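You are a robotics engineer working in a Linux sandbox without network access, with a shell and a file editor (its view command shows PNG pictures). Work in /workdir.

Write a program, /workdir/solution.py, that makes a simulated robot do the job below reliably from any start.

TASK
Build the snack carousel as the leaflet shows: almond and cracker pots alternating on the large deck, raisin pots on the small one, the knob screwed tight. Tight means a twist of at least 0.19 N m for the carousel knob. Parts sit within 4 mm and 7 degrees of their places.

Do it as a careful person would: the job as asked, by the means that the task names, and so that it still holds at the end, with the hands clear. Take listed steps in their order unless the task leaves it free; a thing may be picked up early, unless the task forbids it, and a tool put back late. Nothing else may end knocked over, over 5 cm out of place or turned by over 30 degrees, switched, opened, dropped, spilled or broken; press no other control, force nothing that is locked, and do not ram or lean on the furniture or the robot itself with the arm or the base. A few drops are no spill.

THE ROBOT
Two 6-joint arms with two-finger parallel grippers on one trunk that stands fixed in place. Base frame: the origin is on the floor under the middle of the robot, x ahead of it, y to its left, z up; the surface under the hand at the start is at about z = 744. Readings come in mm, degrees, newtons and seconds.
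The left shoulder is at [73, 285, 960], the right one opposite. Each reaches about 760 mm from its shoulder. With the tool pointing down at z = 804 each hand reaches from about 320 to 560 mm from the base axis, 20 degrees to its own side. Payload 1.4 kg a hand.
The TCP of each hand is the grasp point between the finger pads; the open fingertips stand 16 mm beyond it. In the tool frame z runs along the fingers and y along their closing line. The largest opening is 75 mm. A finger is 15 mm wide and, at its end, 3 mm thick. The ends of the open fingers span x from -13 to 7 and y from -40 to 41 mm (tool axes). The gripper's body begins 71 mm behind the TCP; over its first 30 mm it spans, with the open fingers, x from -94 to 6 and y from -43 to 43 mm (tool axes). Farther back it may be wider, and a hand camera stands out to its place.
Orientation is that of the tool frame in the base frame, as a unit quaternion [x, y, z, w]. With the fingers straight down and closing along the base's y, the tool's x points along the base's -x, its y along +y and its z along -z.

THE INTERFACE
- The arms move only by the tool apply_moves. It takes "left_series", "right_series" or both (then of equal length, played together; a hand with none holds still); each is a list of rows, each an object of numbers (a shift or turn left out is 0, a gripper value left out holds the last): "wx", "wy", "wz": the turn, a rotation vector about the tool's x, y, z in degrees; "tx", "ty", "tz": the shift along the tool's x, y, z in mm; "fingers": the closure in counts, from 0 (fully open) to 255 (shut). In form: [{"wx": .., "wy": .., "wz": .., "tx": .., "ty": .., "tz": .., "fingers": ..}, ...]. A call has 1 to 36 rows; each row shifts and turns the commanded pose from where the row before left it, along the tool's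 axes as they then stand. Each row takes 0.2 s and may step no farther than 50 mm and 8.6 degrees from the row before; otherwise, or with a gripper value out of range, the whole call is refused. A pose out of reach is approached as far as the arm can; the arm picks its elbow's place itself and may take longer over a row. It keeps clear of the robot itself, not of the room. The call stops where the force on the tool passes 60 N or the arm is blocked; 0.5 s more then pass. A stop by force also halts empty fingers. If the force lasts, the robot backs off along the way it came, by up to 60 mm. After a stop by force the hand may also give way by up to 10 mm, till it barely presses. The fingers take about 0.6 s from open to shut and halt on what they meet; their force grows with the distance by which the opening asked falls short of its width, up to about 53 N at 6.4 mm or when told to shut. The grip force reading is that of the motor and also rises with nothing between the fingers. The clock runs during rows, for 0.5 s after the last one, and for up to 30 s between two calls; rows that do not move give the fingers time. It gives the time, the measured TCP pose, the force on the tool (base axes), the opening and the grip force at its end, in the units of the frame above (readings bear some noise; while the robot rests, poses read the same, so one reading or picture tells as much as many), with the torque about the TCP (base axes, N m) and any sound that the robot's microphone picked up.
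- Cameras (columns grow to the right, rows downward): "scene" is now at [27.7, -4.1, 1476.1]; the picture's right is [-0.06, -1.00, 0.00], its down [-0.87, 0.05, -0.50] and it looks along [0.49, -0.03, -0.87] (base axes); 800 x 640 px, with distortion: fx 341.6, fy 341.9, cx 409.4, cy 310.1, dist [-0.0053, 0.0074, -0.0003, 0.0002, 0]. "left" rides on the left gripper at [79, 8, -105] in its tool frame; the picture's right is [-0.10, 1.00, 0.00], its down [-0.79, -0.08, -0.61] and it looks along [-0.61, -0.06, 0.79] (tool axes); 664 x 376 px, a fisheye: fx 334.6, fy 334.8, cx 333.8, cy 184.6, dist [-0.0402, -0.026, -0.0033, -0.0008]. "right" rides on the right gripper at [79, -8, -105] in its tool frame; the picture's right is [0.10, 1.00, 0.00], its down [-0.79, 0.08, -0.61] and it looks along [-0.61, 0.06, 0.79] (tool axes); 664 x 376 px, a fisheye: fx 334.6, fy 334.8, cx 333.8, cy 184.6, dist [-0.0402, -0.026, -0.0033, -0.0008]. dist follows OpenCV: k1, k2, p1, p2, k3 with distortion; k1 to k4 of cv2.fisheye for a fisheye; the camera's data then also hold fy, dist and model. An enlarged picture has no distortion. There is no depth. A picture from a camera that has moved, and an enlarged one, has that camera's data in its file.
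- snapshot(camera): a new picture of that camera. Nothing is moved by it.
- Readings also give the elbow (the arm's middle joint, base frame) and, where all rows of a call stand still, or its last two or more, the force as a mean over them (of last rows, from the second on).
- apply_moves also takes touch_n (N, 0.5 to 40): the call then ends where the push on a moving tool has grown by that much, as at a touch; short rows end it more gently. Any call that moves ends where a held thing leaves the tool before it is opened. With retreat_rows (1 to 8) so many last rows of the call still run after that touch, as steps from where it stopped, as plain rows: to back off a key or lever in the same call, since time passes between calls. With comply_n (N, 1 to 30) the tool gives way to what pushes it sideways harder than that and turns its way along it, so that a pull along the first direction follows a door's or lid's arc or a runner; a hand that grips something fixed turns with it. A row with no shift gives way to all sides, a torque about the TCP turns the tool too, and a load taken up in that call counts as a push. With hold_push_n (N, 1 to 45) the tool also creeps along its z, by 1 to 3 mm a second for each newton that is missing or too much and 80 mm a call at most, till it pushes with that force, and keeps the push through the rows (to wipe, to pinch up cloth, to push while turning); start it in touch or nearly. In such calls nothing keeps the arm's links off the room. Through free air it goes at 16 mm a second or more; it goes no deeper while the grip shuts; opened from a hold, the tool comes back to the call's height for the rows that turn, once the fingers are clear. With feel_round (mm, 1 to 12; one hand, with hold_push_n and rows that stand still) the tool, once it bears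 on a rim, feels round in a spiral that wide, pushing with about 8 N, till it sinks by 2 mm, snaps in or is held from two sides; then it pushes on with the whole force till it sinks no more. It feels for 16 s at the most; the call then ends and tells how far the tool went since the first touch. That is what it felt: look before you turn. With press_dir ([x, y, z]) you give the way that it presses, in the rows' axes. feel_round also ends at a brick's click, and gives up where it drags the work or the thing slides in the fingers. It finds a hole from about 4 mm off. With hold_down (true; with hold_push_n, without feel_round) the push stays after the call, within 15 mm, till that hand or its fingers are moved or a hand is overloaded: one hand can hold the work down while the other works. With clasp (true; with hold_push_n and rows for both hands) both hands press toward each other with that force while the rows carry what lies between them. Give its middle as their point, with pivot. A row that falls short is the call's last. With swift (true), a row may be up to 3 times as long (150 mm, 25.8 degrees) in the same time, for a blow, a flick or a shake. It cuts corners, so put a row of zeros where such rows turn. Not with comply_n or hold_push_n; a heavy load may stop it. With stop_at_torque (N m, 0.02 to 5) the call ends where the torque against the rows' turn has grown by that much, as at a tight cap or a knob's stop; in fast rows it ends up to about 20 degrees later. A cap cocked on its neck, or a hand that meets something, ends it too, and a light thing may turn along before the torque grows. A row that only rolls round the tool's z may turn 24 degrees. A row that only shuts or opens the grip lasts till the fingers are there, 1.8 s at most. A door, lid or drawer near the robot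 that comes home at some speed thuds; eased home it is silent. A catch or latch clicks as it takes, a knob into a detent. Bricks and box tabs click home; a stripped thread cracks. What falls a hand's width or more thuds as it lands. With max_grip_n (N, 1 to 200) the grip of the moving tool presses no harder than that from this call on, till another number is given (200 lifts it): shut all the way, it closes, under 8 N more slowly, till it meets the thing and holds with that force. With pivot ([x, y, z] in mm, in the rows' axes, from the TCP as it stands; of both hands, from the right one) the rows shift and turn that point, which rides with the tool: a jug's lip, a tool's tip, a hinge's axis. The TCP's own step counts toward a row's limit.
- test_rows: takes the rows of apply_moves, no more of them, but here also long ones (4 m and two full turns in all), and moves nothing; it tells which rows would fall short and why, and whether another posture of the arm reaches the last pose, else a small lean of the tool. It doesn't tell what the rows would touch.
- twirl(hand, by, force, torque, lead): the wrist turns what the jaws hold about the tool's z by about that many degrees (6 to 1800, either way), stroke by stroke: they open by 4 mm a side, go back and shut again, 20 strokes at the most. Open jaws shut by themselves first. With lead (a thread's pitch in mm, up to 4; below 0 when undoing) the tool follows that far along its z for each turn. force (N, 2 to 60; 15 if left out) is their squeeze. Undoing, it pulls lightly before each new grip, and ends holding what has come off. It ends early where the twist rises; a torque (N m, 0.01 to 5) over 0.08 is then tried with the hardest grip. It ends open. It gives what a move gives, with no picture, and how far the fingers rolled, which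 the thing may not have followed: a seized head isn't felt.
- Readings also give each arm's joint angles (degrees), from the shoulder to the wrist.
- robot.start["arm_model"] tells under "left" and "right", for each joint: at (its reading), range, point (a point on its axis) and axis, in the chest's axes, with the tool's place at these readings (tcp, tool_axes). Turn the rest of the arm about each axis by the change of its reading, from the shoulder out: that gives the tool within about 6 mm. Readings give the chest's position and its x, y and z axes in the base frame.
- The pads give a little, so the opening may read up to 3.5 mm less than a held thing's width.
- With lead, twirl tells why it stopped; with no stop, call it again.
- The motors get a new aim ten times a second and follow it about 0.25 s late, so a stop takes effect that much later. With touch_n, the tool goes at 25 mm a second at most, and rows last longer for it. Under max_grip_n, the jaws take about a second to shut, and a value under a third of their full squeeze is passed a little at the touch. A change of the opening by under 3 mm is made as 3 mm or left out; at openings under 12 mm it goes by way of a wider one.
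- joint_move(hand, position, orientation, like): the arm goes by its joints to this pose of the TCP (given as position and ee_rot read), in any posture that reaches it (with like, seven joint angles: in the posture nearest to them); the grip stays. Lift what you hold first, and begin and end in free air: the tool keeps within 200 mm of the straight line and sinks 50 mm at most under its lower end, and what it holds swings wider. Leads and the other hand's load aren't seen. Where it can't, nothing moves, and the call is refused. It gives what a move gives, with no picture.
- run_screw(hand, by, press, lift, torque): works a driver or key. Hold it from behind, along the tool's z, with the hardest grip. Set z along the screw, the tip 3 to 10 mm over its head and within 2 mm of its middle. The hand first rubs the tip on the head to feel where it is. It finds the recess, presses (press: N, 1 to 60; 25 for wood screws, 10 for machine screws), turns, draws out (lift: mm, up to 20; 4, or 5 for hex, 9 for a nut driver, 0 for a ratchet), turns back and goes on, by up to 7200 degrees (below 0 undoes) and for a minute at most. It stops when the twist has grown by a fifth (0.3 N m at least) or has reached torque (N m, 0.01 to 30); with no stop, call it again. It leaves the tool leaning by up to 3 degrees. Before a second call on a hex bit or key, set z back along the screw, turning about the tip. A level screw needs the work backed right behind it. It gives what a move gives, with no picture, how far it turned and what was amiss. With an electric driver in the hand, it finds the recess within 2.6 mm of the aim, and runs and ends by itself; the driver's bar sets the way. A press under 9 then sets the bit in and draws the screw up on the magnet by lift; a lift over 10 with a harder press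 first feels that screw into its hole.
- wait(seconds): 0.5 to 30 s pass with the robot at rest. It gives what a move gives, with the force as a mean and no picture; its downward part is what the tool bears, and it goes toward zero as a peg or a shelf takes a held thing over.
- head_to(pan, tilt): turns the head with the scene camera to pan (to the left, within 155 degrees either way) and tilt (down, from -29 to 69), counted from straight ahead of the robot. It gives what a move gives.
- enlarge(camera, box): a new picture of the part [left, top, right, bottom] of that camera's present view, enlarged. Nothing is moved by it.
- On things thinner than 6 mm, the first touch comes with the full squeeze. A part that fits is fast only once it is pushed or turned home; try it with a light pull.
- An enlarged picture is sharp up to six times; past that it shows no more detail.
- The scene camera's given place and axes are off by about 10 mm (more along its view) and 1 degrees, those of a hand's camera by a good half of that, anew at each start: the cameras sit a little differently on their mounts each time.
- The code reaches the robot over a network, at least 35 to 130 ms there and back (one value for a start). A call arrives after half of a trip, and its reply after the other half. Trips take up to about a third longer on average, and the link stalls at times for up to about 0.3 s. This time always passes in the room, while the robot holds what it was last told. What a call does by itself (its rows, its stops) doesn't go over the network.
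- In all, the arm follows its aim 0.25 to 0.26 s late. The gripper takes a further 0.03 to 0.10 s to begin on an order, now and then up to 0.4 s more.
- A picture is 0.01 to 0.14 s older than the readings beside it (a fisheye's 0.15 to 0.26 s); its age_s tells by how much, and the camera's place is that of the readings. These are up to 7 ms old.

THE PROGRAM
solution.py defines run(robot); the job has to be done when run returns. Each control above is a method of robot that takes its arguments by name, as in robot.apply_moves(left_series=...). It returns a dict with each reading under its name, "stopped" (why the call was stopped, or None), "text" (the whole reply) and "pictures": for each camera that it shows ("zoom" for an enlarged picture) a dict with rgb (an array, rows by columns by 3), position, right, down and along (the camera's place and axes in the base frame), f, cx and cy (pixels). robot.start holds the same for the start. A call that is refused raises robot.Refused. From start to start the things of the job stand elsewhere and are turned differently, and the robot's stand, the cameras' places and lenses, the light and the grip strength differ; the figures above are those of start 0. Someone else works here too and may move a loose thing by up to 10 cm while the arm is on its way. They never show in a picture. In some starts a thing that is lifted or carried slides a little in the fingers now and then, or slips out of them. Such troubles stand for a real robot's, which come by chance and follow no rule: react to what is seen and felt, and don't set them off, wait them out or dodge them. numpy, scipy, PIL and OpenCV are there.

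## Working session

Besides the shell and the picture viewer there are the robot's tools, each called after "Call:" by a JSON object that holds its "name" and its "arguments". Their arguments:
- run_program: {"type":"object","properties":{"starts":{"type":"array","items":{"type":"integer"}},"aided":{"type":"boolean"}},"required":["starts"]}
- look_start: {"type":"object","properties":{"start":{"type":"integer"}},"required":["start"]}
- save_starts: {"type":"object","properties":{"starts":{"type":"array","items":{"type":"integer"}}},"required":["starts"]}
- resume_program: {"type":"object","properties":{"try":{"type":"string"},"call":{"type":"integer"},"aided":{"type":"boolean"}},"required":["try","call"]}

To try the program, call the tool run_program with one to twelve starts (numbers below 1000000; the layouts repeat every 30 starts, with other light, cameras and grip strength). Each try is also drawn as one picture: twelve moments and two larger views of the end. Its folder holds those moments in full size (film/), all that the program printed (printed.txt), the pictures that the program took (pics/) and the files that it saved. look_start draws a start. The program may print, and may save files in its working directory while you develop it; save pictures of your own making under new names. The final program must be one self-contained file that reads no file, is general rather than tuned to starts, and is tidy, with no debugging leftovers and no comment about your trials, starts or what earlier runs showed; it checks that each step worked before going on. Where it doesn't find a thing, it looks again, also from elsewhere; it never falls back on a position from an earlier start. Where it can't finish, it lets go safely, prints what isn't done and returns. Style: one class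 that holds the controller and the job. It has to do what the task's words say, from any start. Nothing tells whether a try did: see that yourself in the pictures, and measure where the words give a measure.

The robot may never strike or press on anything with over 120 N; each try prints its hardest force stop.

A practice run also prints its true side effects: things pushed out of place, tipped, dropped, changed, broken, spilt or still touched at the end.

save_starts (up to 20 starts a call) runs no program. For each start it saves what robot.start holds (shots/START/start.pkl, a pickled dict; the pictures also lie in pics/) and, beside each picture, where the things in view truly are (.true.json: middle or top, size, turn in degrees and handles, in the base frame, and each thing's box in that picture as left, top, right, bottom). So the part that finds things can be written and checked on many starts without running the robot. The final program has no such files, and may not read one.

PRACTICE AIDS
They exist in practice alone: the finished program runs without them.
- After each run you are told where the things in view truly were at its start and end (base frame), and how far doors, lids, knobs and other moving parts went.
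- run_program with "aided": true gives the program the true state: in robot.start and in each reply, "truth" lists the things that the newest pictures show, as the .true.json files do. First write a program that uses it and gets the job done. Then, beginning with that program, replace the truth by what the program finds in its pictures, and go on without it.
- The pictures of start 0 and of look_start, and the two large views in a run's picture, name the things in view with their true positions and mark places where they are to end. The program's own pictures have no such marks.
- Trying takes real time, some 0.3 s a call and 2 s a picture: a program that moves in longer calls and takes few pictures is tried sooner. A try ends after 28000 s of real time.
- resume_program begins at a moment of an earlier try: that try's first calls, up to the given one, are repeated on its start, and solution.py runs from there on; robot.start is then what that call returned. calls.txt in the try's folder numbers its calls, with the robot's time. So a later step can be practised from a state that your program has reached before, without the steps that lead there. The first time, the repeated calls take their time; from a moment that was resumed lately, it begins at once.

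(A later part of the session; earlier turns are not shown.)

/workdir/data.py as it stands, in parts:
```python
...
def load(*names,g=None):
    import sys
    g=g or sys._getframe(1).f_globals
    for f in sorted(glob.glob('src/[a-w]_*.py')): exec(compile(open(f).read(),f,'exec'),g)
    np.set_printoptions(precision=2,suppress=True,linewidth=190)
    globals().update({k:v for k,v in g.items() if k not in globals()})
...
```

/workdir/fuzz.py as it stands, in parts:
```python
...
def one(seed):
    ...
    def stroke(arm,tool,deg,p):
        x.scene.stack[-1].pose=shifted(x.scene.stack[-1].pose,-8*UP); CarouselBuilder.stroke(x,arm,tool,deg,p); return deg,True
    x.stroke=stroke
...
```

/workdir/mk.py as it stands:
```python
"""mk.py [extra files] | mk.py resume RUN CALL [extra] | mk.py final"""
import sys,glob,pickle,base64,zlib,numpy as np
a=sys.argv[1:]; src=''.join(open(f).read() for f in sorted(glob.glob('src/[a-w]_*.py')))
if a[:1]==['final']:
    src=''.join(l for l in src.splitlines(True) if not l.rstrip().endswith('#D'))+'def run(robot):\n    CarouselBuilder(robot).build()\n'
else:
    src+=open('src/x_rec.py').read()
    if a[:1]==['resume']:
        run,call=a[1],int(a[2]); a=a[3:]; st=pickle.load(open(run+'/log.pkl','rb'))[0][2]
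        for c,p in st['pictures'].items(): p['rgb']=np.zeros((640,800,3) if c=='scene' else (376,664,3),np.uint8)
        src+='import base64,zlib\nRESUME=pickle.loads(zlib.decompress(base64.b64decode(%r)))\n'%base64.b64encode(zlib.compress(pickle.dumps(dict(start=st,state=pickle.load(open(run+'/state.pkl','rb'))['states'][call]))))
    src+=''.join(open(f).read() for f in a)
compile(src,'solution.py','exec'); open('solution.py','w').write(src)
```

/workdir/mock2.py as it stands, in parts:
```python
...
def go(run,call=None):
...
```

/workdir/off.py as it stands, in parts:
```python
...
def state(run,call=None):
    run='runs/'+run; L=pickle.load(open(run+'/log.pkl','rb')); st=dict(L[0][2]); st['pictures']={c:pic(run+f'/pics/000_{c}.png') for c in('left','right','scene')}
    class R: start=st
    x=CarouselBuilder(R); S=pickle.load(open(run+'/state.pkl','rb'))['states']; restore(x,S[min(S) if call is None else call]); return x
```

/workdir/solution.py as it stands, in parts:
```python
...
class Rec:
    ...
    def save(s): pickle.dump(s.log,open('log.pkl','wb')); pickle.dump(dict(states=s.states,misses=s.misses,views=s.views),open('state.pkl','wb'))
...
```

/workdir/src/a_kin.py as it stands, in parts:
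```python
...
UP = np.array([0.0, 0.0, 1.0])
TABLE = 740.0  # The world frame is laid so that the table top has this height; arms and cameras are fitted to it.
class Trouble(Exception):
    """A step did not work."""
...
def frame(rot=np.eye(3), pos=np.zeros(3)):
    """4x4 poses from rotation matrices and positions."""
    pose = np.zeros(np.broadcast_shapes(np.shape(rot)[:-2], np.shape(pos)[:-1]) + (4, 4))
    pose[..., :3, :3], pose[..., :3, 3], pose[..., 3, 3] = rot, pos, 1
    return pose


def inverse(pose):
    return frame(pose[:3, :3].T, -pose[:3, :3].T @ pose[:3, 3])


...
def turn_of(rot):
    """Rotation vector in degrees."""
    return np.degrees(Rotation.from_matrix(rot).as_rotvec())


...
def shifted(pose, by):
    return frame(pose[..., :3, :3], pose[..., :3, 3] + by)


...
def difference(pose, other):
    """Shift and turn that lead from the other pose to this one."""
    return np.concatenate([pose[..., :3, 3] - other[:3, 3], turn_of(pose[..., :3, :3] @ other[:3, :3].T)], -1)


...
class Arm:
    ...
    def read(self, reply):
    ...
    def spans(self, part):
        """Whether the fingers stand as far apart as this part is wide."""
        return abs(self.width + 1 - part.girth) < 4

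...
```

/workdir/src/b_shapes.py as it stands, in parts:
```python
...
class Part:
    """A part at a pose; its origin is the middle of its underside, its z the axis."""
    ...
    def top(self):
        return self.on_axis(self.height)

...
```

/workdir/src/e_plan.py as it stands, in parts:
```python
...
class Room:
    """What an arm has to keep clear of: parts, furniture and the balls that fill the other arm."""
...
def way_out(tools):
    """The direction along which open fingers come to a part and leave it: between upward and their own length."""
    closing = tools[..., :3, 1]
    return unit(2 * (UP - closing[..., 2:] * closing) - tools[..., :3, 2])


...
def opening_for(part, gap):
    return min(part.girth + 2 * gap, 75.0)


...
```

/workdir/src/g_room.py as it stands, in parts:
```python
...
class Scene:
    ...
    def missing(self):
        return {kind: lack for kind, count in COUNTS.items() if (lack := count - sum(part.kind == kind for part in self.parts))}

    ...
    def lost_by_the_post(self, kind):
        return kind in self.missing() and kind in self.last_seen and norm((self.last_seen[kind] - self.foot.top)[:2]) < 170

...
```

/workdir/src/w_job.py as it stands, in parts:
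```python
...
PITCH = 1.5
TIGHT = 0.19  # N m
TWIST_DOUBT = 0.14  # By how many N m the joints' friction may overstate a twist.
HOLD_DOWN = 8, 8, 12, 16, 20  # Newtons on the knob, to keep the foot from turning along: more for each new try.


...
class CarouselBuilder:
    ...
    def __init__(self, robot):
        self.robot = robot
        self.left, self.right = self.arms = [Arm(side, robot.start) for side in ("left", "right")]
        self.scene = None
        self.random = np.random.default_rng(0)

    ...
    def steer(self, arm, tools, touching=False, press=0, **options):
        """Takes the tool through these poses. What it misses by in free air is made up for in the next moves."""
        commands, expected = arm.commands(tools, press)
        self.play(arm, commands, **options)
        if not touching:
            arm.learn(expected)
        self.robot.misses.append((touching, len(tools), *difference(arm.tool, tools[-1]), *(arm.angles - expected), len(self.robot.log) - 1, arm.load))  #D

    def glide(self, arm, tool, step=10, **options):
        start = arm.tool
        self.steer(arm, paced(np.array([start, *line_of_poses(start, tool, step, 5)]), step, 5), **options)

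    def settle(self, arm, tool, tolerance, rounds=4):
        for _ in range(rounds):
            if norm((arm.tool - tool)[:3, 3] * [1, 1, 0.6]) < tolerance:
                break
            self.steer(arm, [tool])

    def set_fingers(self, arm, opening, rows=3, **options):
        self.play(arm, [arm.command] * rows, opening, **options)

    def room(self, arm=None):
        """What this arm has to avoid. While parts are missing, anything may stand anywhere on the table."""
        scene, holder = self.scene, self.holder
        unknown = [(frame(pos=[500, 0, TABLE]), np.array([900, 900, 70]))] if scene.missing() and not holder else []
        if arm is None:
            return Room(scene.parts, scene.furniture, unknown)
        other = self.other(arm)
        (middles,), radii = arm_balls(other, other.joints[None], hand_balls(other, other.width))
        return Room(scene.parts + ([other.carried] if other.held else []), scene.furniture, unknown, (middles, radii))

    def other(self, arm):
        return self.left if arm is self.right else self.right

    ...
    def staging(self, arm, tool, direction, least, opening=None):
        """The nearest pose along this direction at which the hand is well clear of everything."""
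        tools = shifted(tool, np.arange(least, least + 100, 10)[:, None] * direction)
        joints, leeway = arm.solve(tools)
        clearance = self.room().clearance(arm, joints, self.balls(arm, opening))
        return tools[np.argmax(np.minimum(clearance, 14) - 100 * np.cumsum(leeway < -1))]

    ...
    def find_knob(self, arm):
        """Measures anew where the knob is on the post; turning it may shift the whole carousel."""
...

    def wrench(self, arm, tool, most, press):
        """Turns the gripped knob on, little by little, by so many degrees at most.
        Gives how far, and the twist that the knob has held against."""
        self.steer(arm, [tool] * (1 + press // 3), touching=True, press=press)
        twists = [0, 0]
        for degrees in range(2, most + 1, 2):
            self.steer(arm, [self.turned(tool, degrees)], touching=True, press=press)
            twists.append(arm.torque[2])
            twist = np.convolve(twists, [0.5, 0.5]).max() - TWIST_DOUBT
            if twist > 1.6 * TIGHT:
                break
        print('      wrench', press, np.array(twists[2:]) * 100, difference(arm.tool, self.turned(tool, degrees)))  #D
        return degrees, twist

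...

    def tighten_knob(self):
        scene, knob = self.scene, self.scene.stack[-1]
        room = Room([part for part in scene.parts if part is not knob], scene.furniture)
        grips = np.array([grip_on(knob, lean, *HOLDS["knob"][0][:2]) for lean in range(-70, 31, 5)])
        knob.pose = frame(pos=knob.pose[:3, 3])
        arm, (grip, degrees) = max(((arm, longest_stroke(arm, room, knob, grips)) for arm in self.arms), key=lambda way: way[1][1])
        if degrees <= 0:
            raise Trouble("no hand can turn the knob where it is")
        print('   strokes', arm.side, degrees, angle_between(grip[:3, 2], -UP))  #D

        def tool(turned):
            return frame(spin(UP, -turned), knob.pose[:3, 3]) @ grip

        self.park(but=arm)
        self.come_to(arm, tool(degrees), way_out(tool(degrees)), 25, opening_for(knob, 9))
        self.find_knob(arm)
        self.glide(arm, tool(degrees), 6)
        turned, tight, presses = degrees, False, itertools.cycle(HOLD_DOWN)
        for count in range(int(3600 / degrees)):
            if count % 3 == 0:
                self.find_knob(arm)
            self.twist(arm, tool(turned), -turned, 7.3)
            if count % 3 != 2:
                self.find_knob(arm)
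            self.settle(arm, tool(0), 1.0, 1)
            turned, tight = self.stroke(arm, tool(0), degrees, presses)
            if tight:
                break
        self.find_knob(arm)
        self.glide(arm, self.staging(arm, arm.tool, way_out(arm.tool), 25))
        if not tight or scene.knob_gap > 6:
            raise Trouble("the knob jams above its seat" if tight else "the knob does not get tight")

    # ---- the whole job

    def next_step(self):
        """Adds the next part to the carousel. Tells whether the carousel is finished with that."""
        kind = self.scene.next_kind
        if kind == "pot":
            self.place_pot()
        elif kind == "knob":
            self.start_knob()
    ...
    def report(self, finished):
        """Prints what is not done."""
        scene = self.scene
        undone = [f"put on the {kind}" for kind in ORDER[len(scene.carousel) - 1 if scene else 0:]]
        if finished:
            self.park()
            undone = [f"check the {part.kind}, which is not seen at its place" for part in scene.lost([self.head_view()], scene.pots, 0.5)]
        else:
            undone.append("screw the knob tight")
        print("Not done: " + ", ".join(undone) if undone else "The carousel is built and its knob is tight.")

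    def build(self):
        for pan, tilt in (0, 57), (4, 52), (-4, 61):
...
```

View /workdir/m.png

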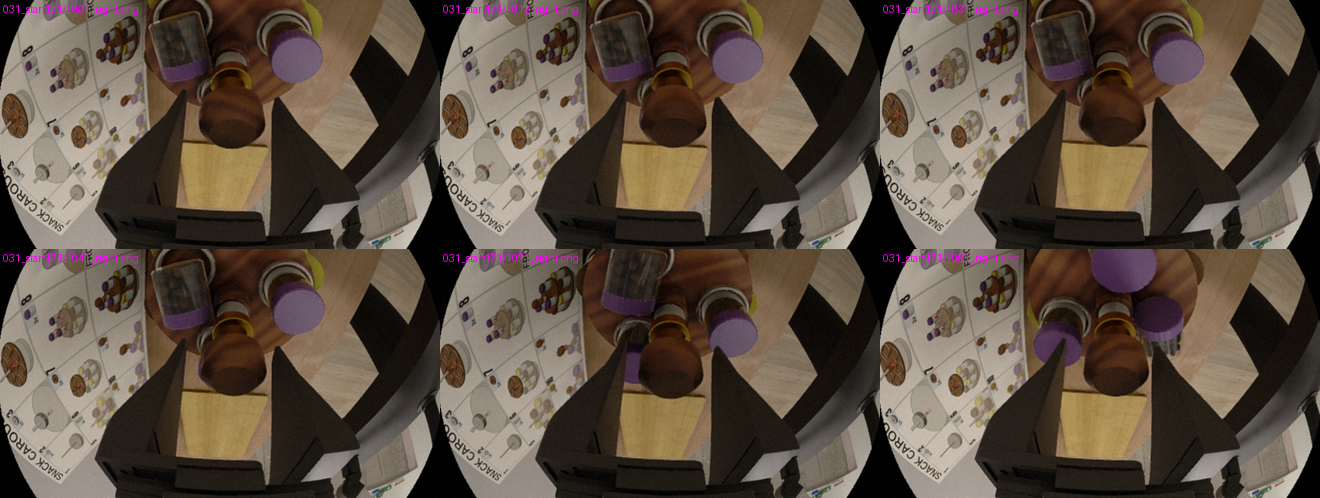

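```bash
cd /workdir && export OMP_NUM_THREADS=1 OPENBLAS_NUM_THREADS=1; cat ed.py; python3 - <<'E'
s=open('src/w_job.py').read()
def rep(a,b):
    global s
    assert s.count(a)==1,a
    s=s.replace(a,b)
rep('''TWIST_DOUBT = 0.14  # By how many N m the joints' friction may overstate a twist.
HOLD_DOWN = 8, 8, 12, 16, 20  # Newtons on the knob, to keep the foot from turning along: more for each new try.
''','''SEATED = 0.035  # A twist beyond this tells that the knob has come to its seat.
TWIST_DOUBT = 0.09  # By how many N m the joints' friction may overstate a twist.
HOLD_DOWN = [8, 8, 8, *range(8, 29)]  # Newtons on the knob, ever more, to keep the foot from turning along.
''')
i,j=s.index('    def wrench('),s.index('    def tighten_knob(')
s=s[:i]+'''    def wrench(self, arm, tool, presses):
        """Turns the gripped knob on, by two degrees under each of these presses, unless it runs free, slips in the
        fingers or is amply tight. Gives how far, and the twist that the knob has held against."""
        self.steer(arm, [tool] * 3, touching=True, press=HOLD_DOWN[0])
        twists, height = [], arm.tool[2, 3]
        for degrees, press in zip(itertools.count(2, 2), presses):
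            self.steer(arm, [self.turned(tool, degrees)], touching=True, press=press)
            twists.append(arm.torque[2])
            twist = np.convolve(twists, np.ones(3) / 3).max() - TWIST_DOUBT
            ample = TIGHT * (1.6 if press == HOLD_DOWN[0] else 1.3)
            if press > 8: print('        press', press, '%.2f' % twists[-1], difference(arm.tool, self.turned(tool, degrees)), arm.force, arm.width)  #D
            if twist > ample or twist < SEATED and degrees > 6 or arm.tool[2, 3] < height - 5:
                break
        print('      wrench', press, np.array(twists) * 100, difference(arm.tool, self.turned(tool, degrees)))  #D
        return degrees, twist

    def run_down(self, arm, tool, degrees):
        """Turns the gripped knob by so many degrees, or until it resists. Gives how far, and the twist."""
        self.steer(arm, [tool] * 3, touching=True, press=HOLD_DOWN[0])
        try:
            self.twist(arm, tool, degrees, 4 if self.scene.knob_gap < 5 else 7, touching=True, press=HOLD_DOWN[0], stop_at_torque=0.2)
        except Trouble:
            done = -turn_of((arm.tool @ inverse(tool))[:3, :3])[2]
            more, twist = self.wrench(arm, self.turned(tool, done), HOLD_DOWN[:1] * int(np.clip((degrees + 3 - done) / 2, 1, 8)))
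            return done + more, twist
        return degrees, min(arm.torque[2] - TWIST_DOUBT, TIGHT)

    def stroke(self, arm, tool, degrees, seated):
        """Grips the knob, runs it down or, if it is seated, wrenches it, and lets go. Gives how far, and the twist."""
        knob = self.scene.stack[-1]
        self.set_fingers(arm, 0, 5, max_grip_n=200)
        if not arm.spans(knob):
            raise Trouble("the fingers missed the knob")
        degrees, twist = self.wrench(arm, tool, HOLD_DOWN[:int(degrees / 2)]) if seated else self.run_down(arm, tool, degrees)
        print('   stroke gap %.1f turned %.0f' % (self.scene.knob_gap, degrees), difference(arm.tool, self.turned(tool, degrees)), (arm.torque * 100), arm.force, arm.width)  #D
        self.steer(arm, [self.turned(tool, degrees)] * int(1 - arm.load / 0.3), touching=True)
        self.set_fingers(arm, opening_for(knob, 9))
        knob.pose = shifted(knob.pose, -degrees / 360 * PITCH * UP)
        return degrees, twist

'''+s[j:]
i,j=s.index('        turned, tight, presses = '),s.index('    # ---- the whole job')
s=s[:i]+'''        turned, twists = degrees, [0]
        for count in range(int(3000 / degrees)):
            seated = twists[-1] > SEATED
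            begin = max(degrees / 2 - len(HOLD_DOWN), 0) if seated else 0
            if count % 3 == 0:
                self.find_knob(arm)
            self.twist(arm, tool(turned), begin - turned, 7.3)
            if count % 3 != 2 or seated:
                self.find_knob(arm)
            self.settle(arm, tool(begin), 1.0, 1)
            more, twist = self.stroke(arm, tool(begin), degrees, seated)
            turned, twists = begin + more, [*twists[-2:], twist]
            if twist > TIGHT * (1 if seated else 1.25) or min(twists) > SEATED:
                break
        self.find_knob(arm)
        self.glide(arm, self.staging(arm, arm.tool, way_out(arm.tool), 25))
        if twist < SEATED or scene.knob_gap > 6:
            raise Trouble("the knob does not come down to its seat")
        self.knob_twist = max(twists)

'''+s[j:]
rep('''        self.scene = None
''','''        self.scene, self.knob_twist = None, 0
''')
rep('''        else:
            undone.append("screw the knob tight")
        print("Not done: " + ", ".join(undone) if undone else "The carousel is built and its knob is tight.")
''','''        if self.knob_twist <= TIGHT:
            undone.append("screw the knob tight")
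        print("Not done: " + ", ".join(undone) if undone else f"The carousel is built; its knob has held {self.knob_twist:.2f} N m.")
''')
rep('''        """What this arm has to avoid. While parts are missing, anything may stand anywhere on the table."""
        scene, holder = self.scene, self.holder
        unknown = [(frame(pos=[500, 0, TABLE]), np.array([900, 900, 70]))] if scene.missing() and not holder else []
        if arm is None:
            return Room(scene.parts, scene.furniture, unknown)
''','''        """What this arm has to avoid. A missing part may stand anywhere on the table, or hang on the post's top."""
        scene, parts, unknown = self.scene, self.scene.parts, []
        if scene.missing() and not self.holder:
            unknown = [(frame(pos=[500, 0, TABLE]), np.array([900, 900, 70]))]
            if scene.lost_by_the_post(scene.next_kind):
                parts = [*parts, Part(scene.next_kind, frame(pos=scene.foot.top), scene.scale)]
        if arm is None:
            return Room(parts, scene.furniture, unknown)
''')
rep("return Room(scene.parts + ([other.carried]","return Room(parts + ([other.carried]")
open('src/w_job.py','w').write(s)
E
echo "TIGHT=0.6
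_w=CarouselBuilder.wrench
def w(s,arm,tool,p):
    d,t=_w(s,arm,tool,p); return d,(1 if len(p)>8 else t)
CarouselBuilder.wrench=w" > src/x13.py
sed -i 's/return deg,True/return deg,.3/' mock2.py fuzz.py
python3 mk.py resume runs/031_start171 1171; python3 - <<'E'
import pickle
for r in ('031_start171','031_start40','027_start139','027_start140'):
    L=pickle.load(open(f'runs/{r}/log.pkl','rb')); S=pickle.load(open(f'runs/{r}/state.pkl','rb'))['states']; print(r,len(L),max(S),open(f'runs/{r}/calls.txt').read().split('\n')[-2:], L[-1][2]['t'])
print(L[1171][2]['t'] if len(L)>1171 else '')
E
sed -n 1169,1173p runs/031_start171/calls.txt; head -2 runs/031_start171/calls.txt
```

```text
def edit(f,*pairs):
    s=open('/workdir/src/'+f).read()
    for a,b in zip(pairs[::2],pairs[1::2]):
        if isinstance(a,tuple): i=s.index(a[0]); j=s.index(a[1],i) if a[1] else len(s); s=s[:i]+b+s[j:]
        else: assert s.count(a)>=1,(f,a); s=s.replace(a,b)
    open('/workdir/src/'+f,'w').write(s)
031_start171 2403 2402 ['2402 4972.5 s apply_moves', ''] 4972.5
1169 2344.3 s wait
1170 2344.3 s snapshot
1171 2346.2 s apply_moves
1172 2347.6 s apply_moves
1173 2349.1 s apply_moves
1 1.1 s head_to
2 4.3 s apply_movesTraceback (most recent call last):
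  File "<stdin>", line 3, in <module>
KeyError: 't'
```

Call:
{"name": "resume_program", "arguments": {"try": "runs/031_start171", "call": 1171}}

```text
start 171: the program ran to its end; ended at 2426 s after 65 calls; force stops 0; side effects: none; picture: runs/032_start171/film.png
truly, at the start (base frame, mm): thrust bearing middle [346.0, -172.0, 762.0], turned -108.0 degrees; large deck middle [438.0, 205.0, 775.0], turned -20.0 degrees; almond pot middle [554.0, -206.0, 784.0], turned -179.0 degrees; cracker pot middle [513.0, -136.0, 777.0], turned -87.0 degrees; almond pot middle [290.0, -290.0, 781.0], turned -109.0 degrees; cracker pot middle [542.0, -334.0, 781.0], turned 116.0 degrees; almond pot middle [454.0, -297.0, 785.0], turned -158.0 degrees; cracker pot middle [421.0, -183.0, 785.0], turned 167.0 degrees; long spacer middle [539.0, -256.0, 767.0], turned -122.0 degrees; small deck middle [525.0, 452.0, 773.0], turned -86.0 degrees; raisin pot middle [441.0, -519.0, 779.0], turned -36.0 degrees; raisin pot middle [401.0, -394.0, 779.0], turned -17.0 degrees; raisin pot middle [369.0, -509.0, 779.0], turned -28.0 degrees; short spacer middle [391.0, -324.0, 765.0], turned 179.0 degrees; brass collar middle [324.0, -441.0, 761.0], turned 84.0 degrees; carousel knob middle [487.0, -432.0, 776.0], turned 174.0 degrees
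truly, at the end (base frame, mm): thrust bearing middle [475.0, -144.0, 775.0], turned 110.0 degrees; large deck middle [475.0, -144.0, 799.0], turned -173.0 degrees; almond pot middle [420.0, -186.0, 817.0], turned -152.0 degrees; cracker pot middle [528.0, -103.0, 817.0], turned -78.0 degrees; almond pot middle [537.0, -170.0, 817.0], turned 67.0 degrees; cracker pot middle [411.0, -117.0, 817.0], turned 99.0 degrees; almond pot middle [466.0, -76.0, 817.0], turned 87.0 degrees; cracker pot middle [483.0, -212.0, 817.0], turned 48.0 degrees; small deck middle [475.0, -144.0, 873.0], turned 12.0 degrees; raisin pot middle [429.0, -128.0, 886.0], turned 65.0 degrees; raisin pot middle [511.0, -112.0, 886.0], turned -77.0 degrees; raisin pot middle [492.0, -183.0, 887.0], turned -5.0 degrees; short spacer middle [475.0, -144.0, 898.0], turned -148.0 degrees; brass collar middle [475.0, -144.0, 911.0], turned -91.0 degrees; carousel knob middle [475.0, -144.0, 937.0], turned -161.0 degrees; jar board middle [396.0, -422.0, 756.0], turned -99.0 degrees
885154
Not done: check the raisin pot, which is not seen at its place
                                                                                                                                                                                                                                                                                                                                                                                                                                                                                                                                                                                                                                                                                                                                                                                                                                                                                                                                                                                                                                                                                                                                                                                                                                                                                                              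                                                                                                                                                                                                                                                                                                                                                                                                                                                                                                                                                                                                                                                                                                                                                                                                                                                                                                                                                                                                                                                                                                                                                                                  
END t 2425.7 real 276 cpu 10
```

```bash
cd /workdir && export OMP_NUM_THREADS=1 OPENBLAS_NUM_THREADS=1; cut -c1-150 runs/032_start171/printed.txt | grep -v '^ *$'; python3 - <<'E'
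import pickle
for r in ('031_start40','027_start139','027_start140','028_start133'):
    L=pickle.load(open(f'runs/{r}/log.pkl','rb')); S=pickle.load(open(f'runs/{r}/state.pkl','rb'))['states']; print(r,len(L),max(S),open(f'runs/{r}/calls.txt').read().split('\n')[-2:], L[-1][2]['t'])
E
python3 mk.py resume runs/031_start40 1068 src/x13.py
```

```text
STEP None 0 call 0 t 0
   strokes right 150.0 4.999999999999992
   knob 3 0.84 [ 0.2 -0.1 -0.1] gap 1.7
   knob 6 0.89 [-0.2  0.6 -0.2] gap 1.5
   knob 9 0.86 [0.2 0.4 0.4] gap 2.0
   !! call 13 stopped in row 32 (right hand): the torque grew by the amount asked; the commanded pose is [219.8, 350.2, 1174.1] [472.9, -134.9, 952.3]
      wrench 8 [20. 23. 20. 21. 21. 21. 21. 24.] [-3.  -1.7  2.  -0.4  0.2  1.2]
   stroke gap 2.0 turned 134 [-3.  -1.7  2.  -0.4  0.2  1.2] [-6.  8. 24.] [0.5 0.3 9.8] 35.3
   knob 28 0.91 [-3.2 -1.1  0.2] gap 1.6
        press 9 0.21 [ 0.2  0.9 -0.2 -0.1 -0.1  1.4] [ 0.1 -0.3  8. ] 35.8
        press 10 0.21 [-0.1  0.8 -0.1 -0.1 -0.2  1.5] [ 0.7  0.3 10.6] 35.8
        press 11 0.18 [-0.5  0.1 -0.1  0.  -0.2  1.4] [ 1.7 -0.3 10.5] 35.8
        press 12 0.22 [-0.3  0.1 -0.8  0.  -0.1  1.5] [-4.5 -1.4 11. ] 35.8
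        press 13 0.20 [ 0.   1.2 -0.7 -0.  -0.   1.2] [-2.8 -0.2 11.6] 35.8
        press 14 0.21 [-0.5  0.5 -0.4  0.1 -0.1  1.4] [-3.5 -1.1 10.9] 35.8
        press 15 0.27 [-0.1  0.6 -0.4 -0.1 -0.2  1.5] [-3.3 -1.5 11.9] 35.8
        press 16 0.25 [-0.4  0.2 -0.4  0.  -0.2  1.6] [ 1.6  0.  17. ] 35.8
        press 17 0.27 [ 0.2  0.8 -0.5  0.  -0.1  1.6] [ 0.4  0.2 14.4] 35.8
        press 18 0.23 [ 0.4  1.  -0.6 -0.  -0.1  1.7] [-1.6 -0.7 14.9] 35.8
        press 19 0.28 [-0.1  0.4 -0.7  0.1 -0.1  1.7] [-2.8 -0.4 16. ] 35.8
        press 20 0.29 [-0.5  0.7 -0.6  0.1 -0.2  2. ] [ 0.5 -0.6 17.7] 35.8
        press 21 0.20 [-0.3  1.1 -0.9 -0.  -0.   1.6] [-5.7 -2.7 16.2] 35.8
        press 22 0.25 [-0.9  1.4 -0.7  0.1 -0.2  1.8] [ 1.  -0.4 19.7] 35.8
        press 23 0.30 [-1.   1.2 -0.9  0.1 -0.1  2.3] [-0.4  0.2 21.2] 35.8
        press 24 0.30 [-0.6  1.6 -1.1 -0.  -0.1  2.1] [-1.2 -1.1 21.5] 35.8
        press 25 0.23 [-0.7  1.9 -1.2 -0.1 -0.   1.9] [-5.5 -0.3 19.8] 35.8
        press 26 0.31 [-1.6  1.3 -2.4 -0.   0.1  2. ] [-0.7 -0.3 23.1] 35.8
        press 27 0.32 [-1.5  1.4 -2.6 -0.1  0.2  2.4] [-1.3 -0.9 24.2] 35.8
        press 28 0.43 [-1.3  2.  -2.3 -0.1  0.2  2.2] [-0.8  0.7 25.2] 35.8
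      wrench 28 [14. 18. 24. 21. 21. 21. 18. 22. 20. 21. 27. 25. 27. 23. 28. 29. 20. 25. 30. 30. 23. 31. 32. 43.] [-1.3  2.  -2.3 -0.1  0.2  2.2]
   stroke gap 1.6 turned 48 [-1.3  2.  -2.3 -0.1  0.2  2.2] [26. 13. 43.] [-0.8  0.7 25.2] 35.8
   knob 59 0.91 [0.1 0.2 0.4] gap 1.8
   turned by -50 0.38116600105884285 0.6697635157870958
   turned by 10 0.4184134567880876 0.663003027885154
Not done: check the raisin pot, which is not seen at its place
END t 2425.7 real 276 cpu 10Traceback (most recent call last):
  File "<stdin>", line 3, in <module>
KeyError: 't'
```

```bash
cd /workdir && grep -l "the knob is not on the post" runs/021*/printed.txt; grep -h "stroke gap" runs/021*/printed.txt | head -3 | cut -c1-150; python3 mk.py src/x13.py; tail -5 solution.py; cat > ends.py <<'E'
"""ends.py RUN: the last overhead zoom of each try, cropped to the carousel -> m.png"""
import sys,glob,os,numpy as np
from PIL import Image,ImageDraw
ims=[]
for r in sorted(glob.glob('runs/%s_*'%sys.argv[1])):
    fs=sorted(glob.glob(r+'/pics/*_zoom.png'),key=lambda f:int(os.path.basename(f).split('_')[0]))
    im=Image.open(fs[-2]).convert('RGB'); a=np.array(im).astype(int); m=(a[...,2]-a[...,1]>22); m[:im.height//4]=0
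    y,x=np.median(np.argwhere(m),0) if m.any() else (im.height/2,im.width/2); h=im.width*.2
    im=im.crop((x-h,y-h*.85,x+h,y+h*1.15)).resize((320,320),Image.LANCZOS); ImageDraw.Draw(im).text((3,3),r[5:],fill=(255,0,255)); ims.append(im)
W=Image.new('RGB',(1280,320*((len(ims)+3)//4)))
for i,im in enumerate(ims): W.paste(im,(i%4*320,i//4*320))
W.save('m.png')
E
python3 ends.py 030
```

```text
runs/021_start70/printed.txt
   stroke gap 8.6 turned 142 [-0.9  2.8 -4.9  0.9  0.2  0.2] [ 6. 14.  5.] [-1.9  0.2  3.3]
   stroke gap 8.1 turned 142 [-1.7  0.7 -1.1  0.3  0.3  0.1] [ 4. -2.  1.] [-3.9  1.8  5.5]
   stroke gap 7.5 turned 142 [-1.4  2.1 -3.2  0.7  0.4  0.4] [4. 5. 2.] [-1.5  1.4  4.4]
TIGHT=0.6
_w=CarouselBuilder.wrench
def w(s,arm,tool,p):
    d,t=_w(s,arm,tool,p); return d,(1 if len(p)>8 else t)
CarouselBuilder.wrench=w
```

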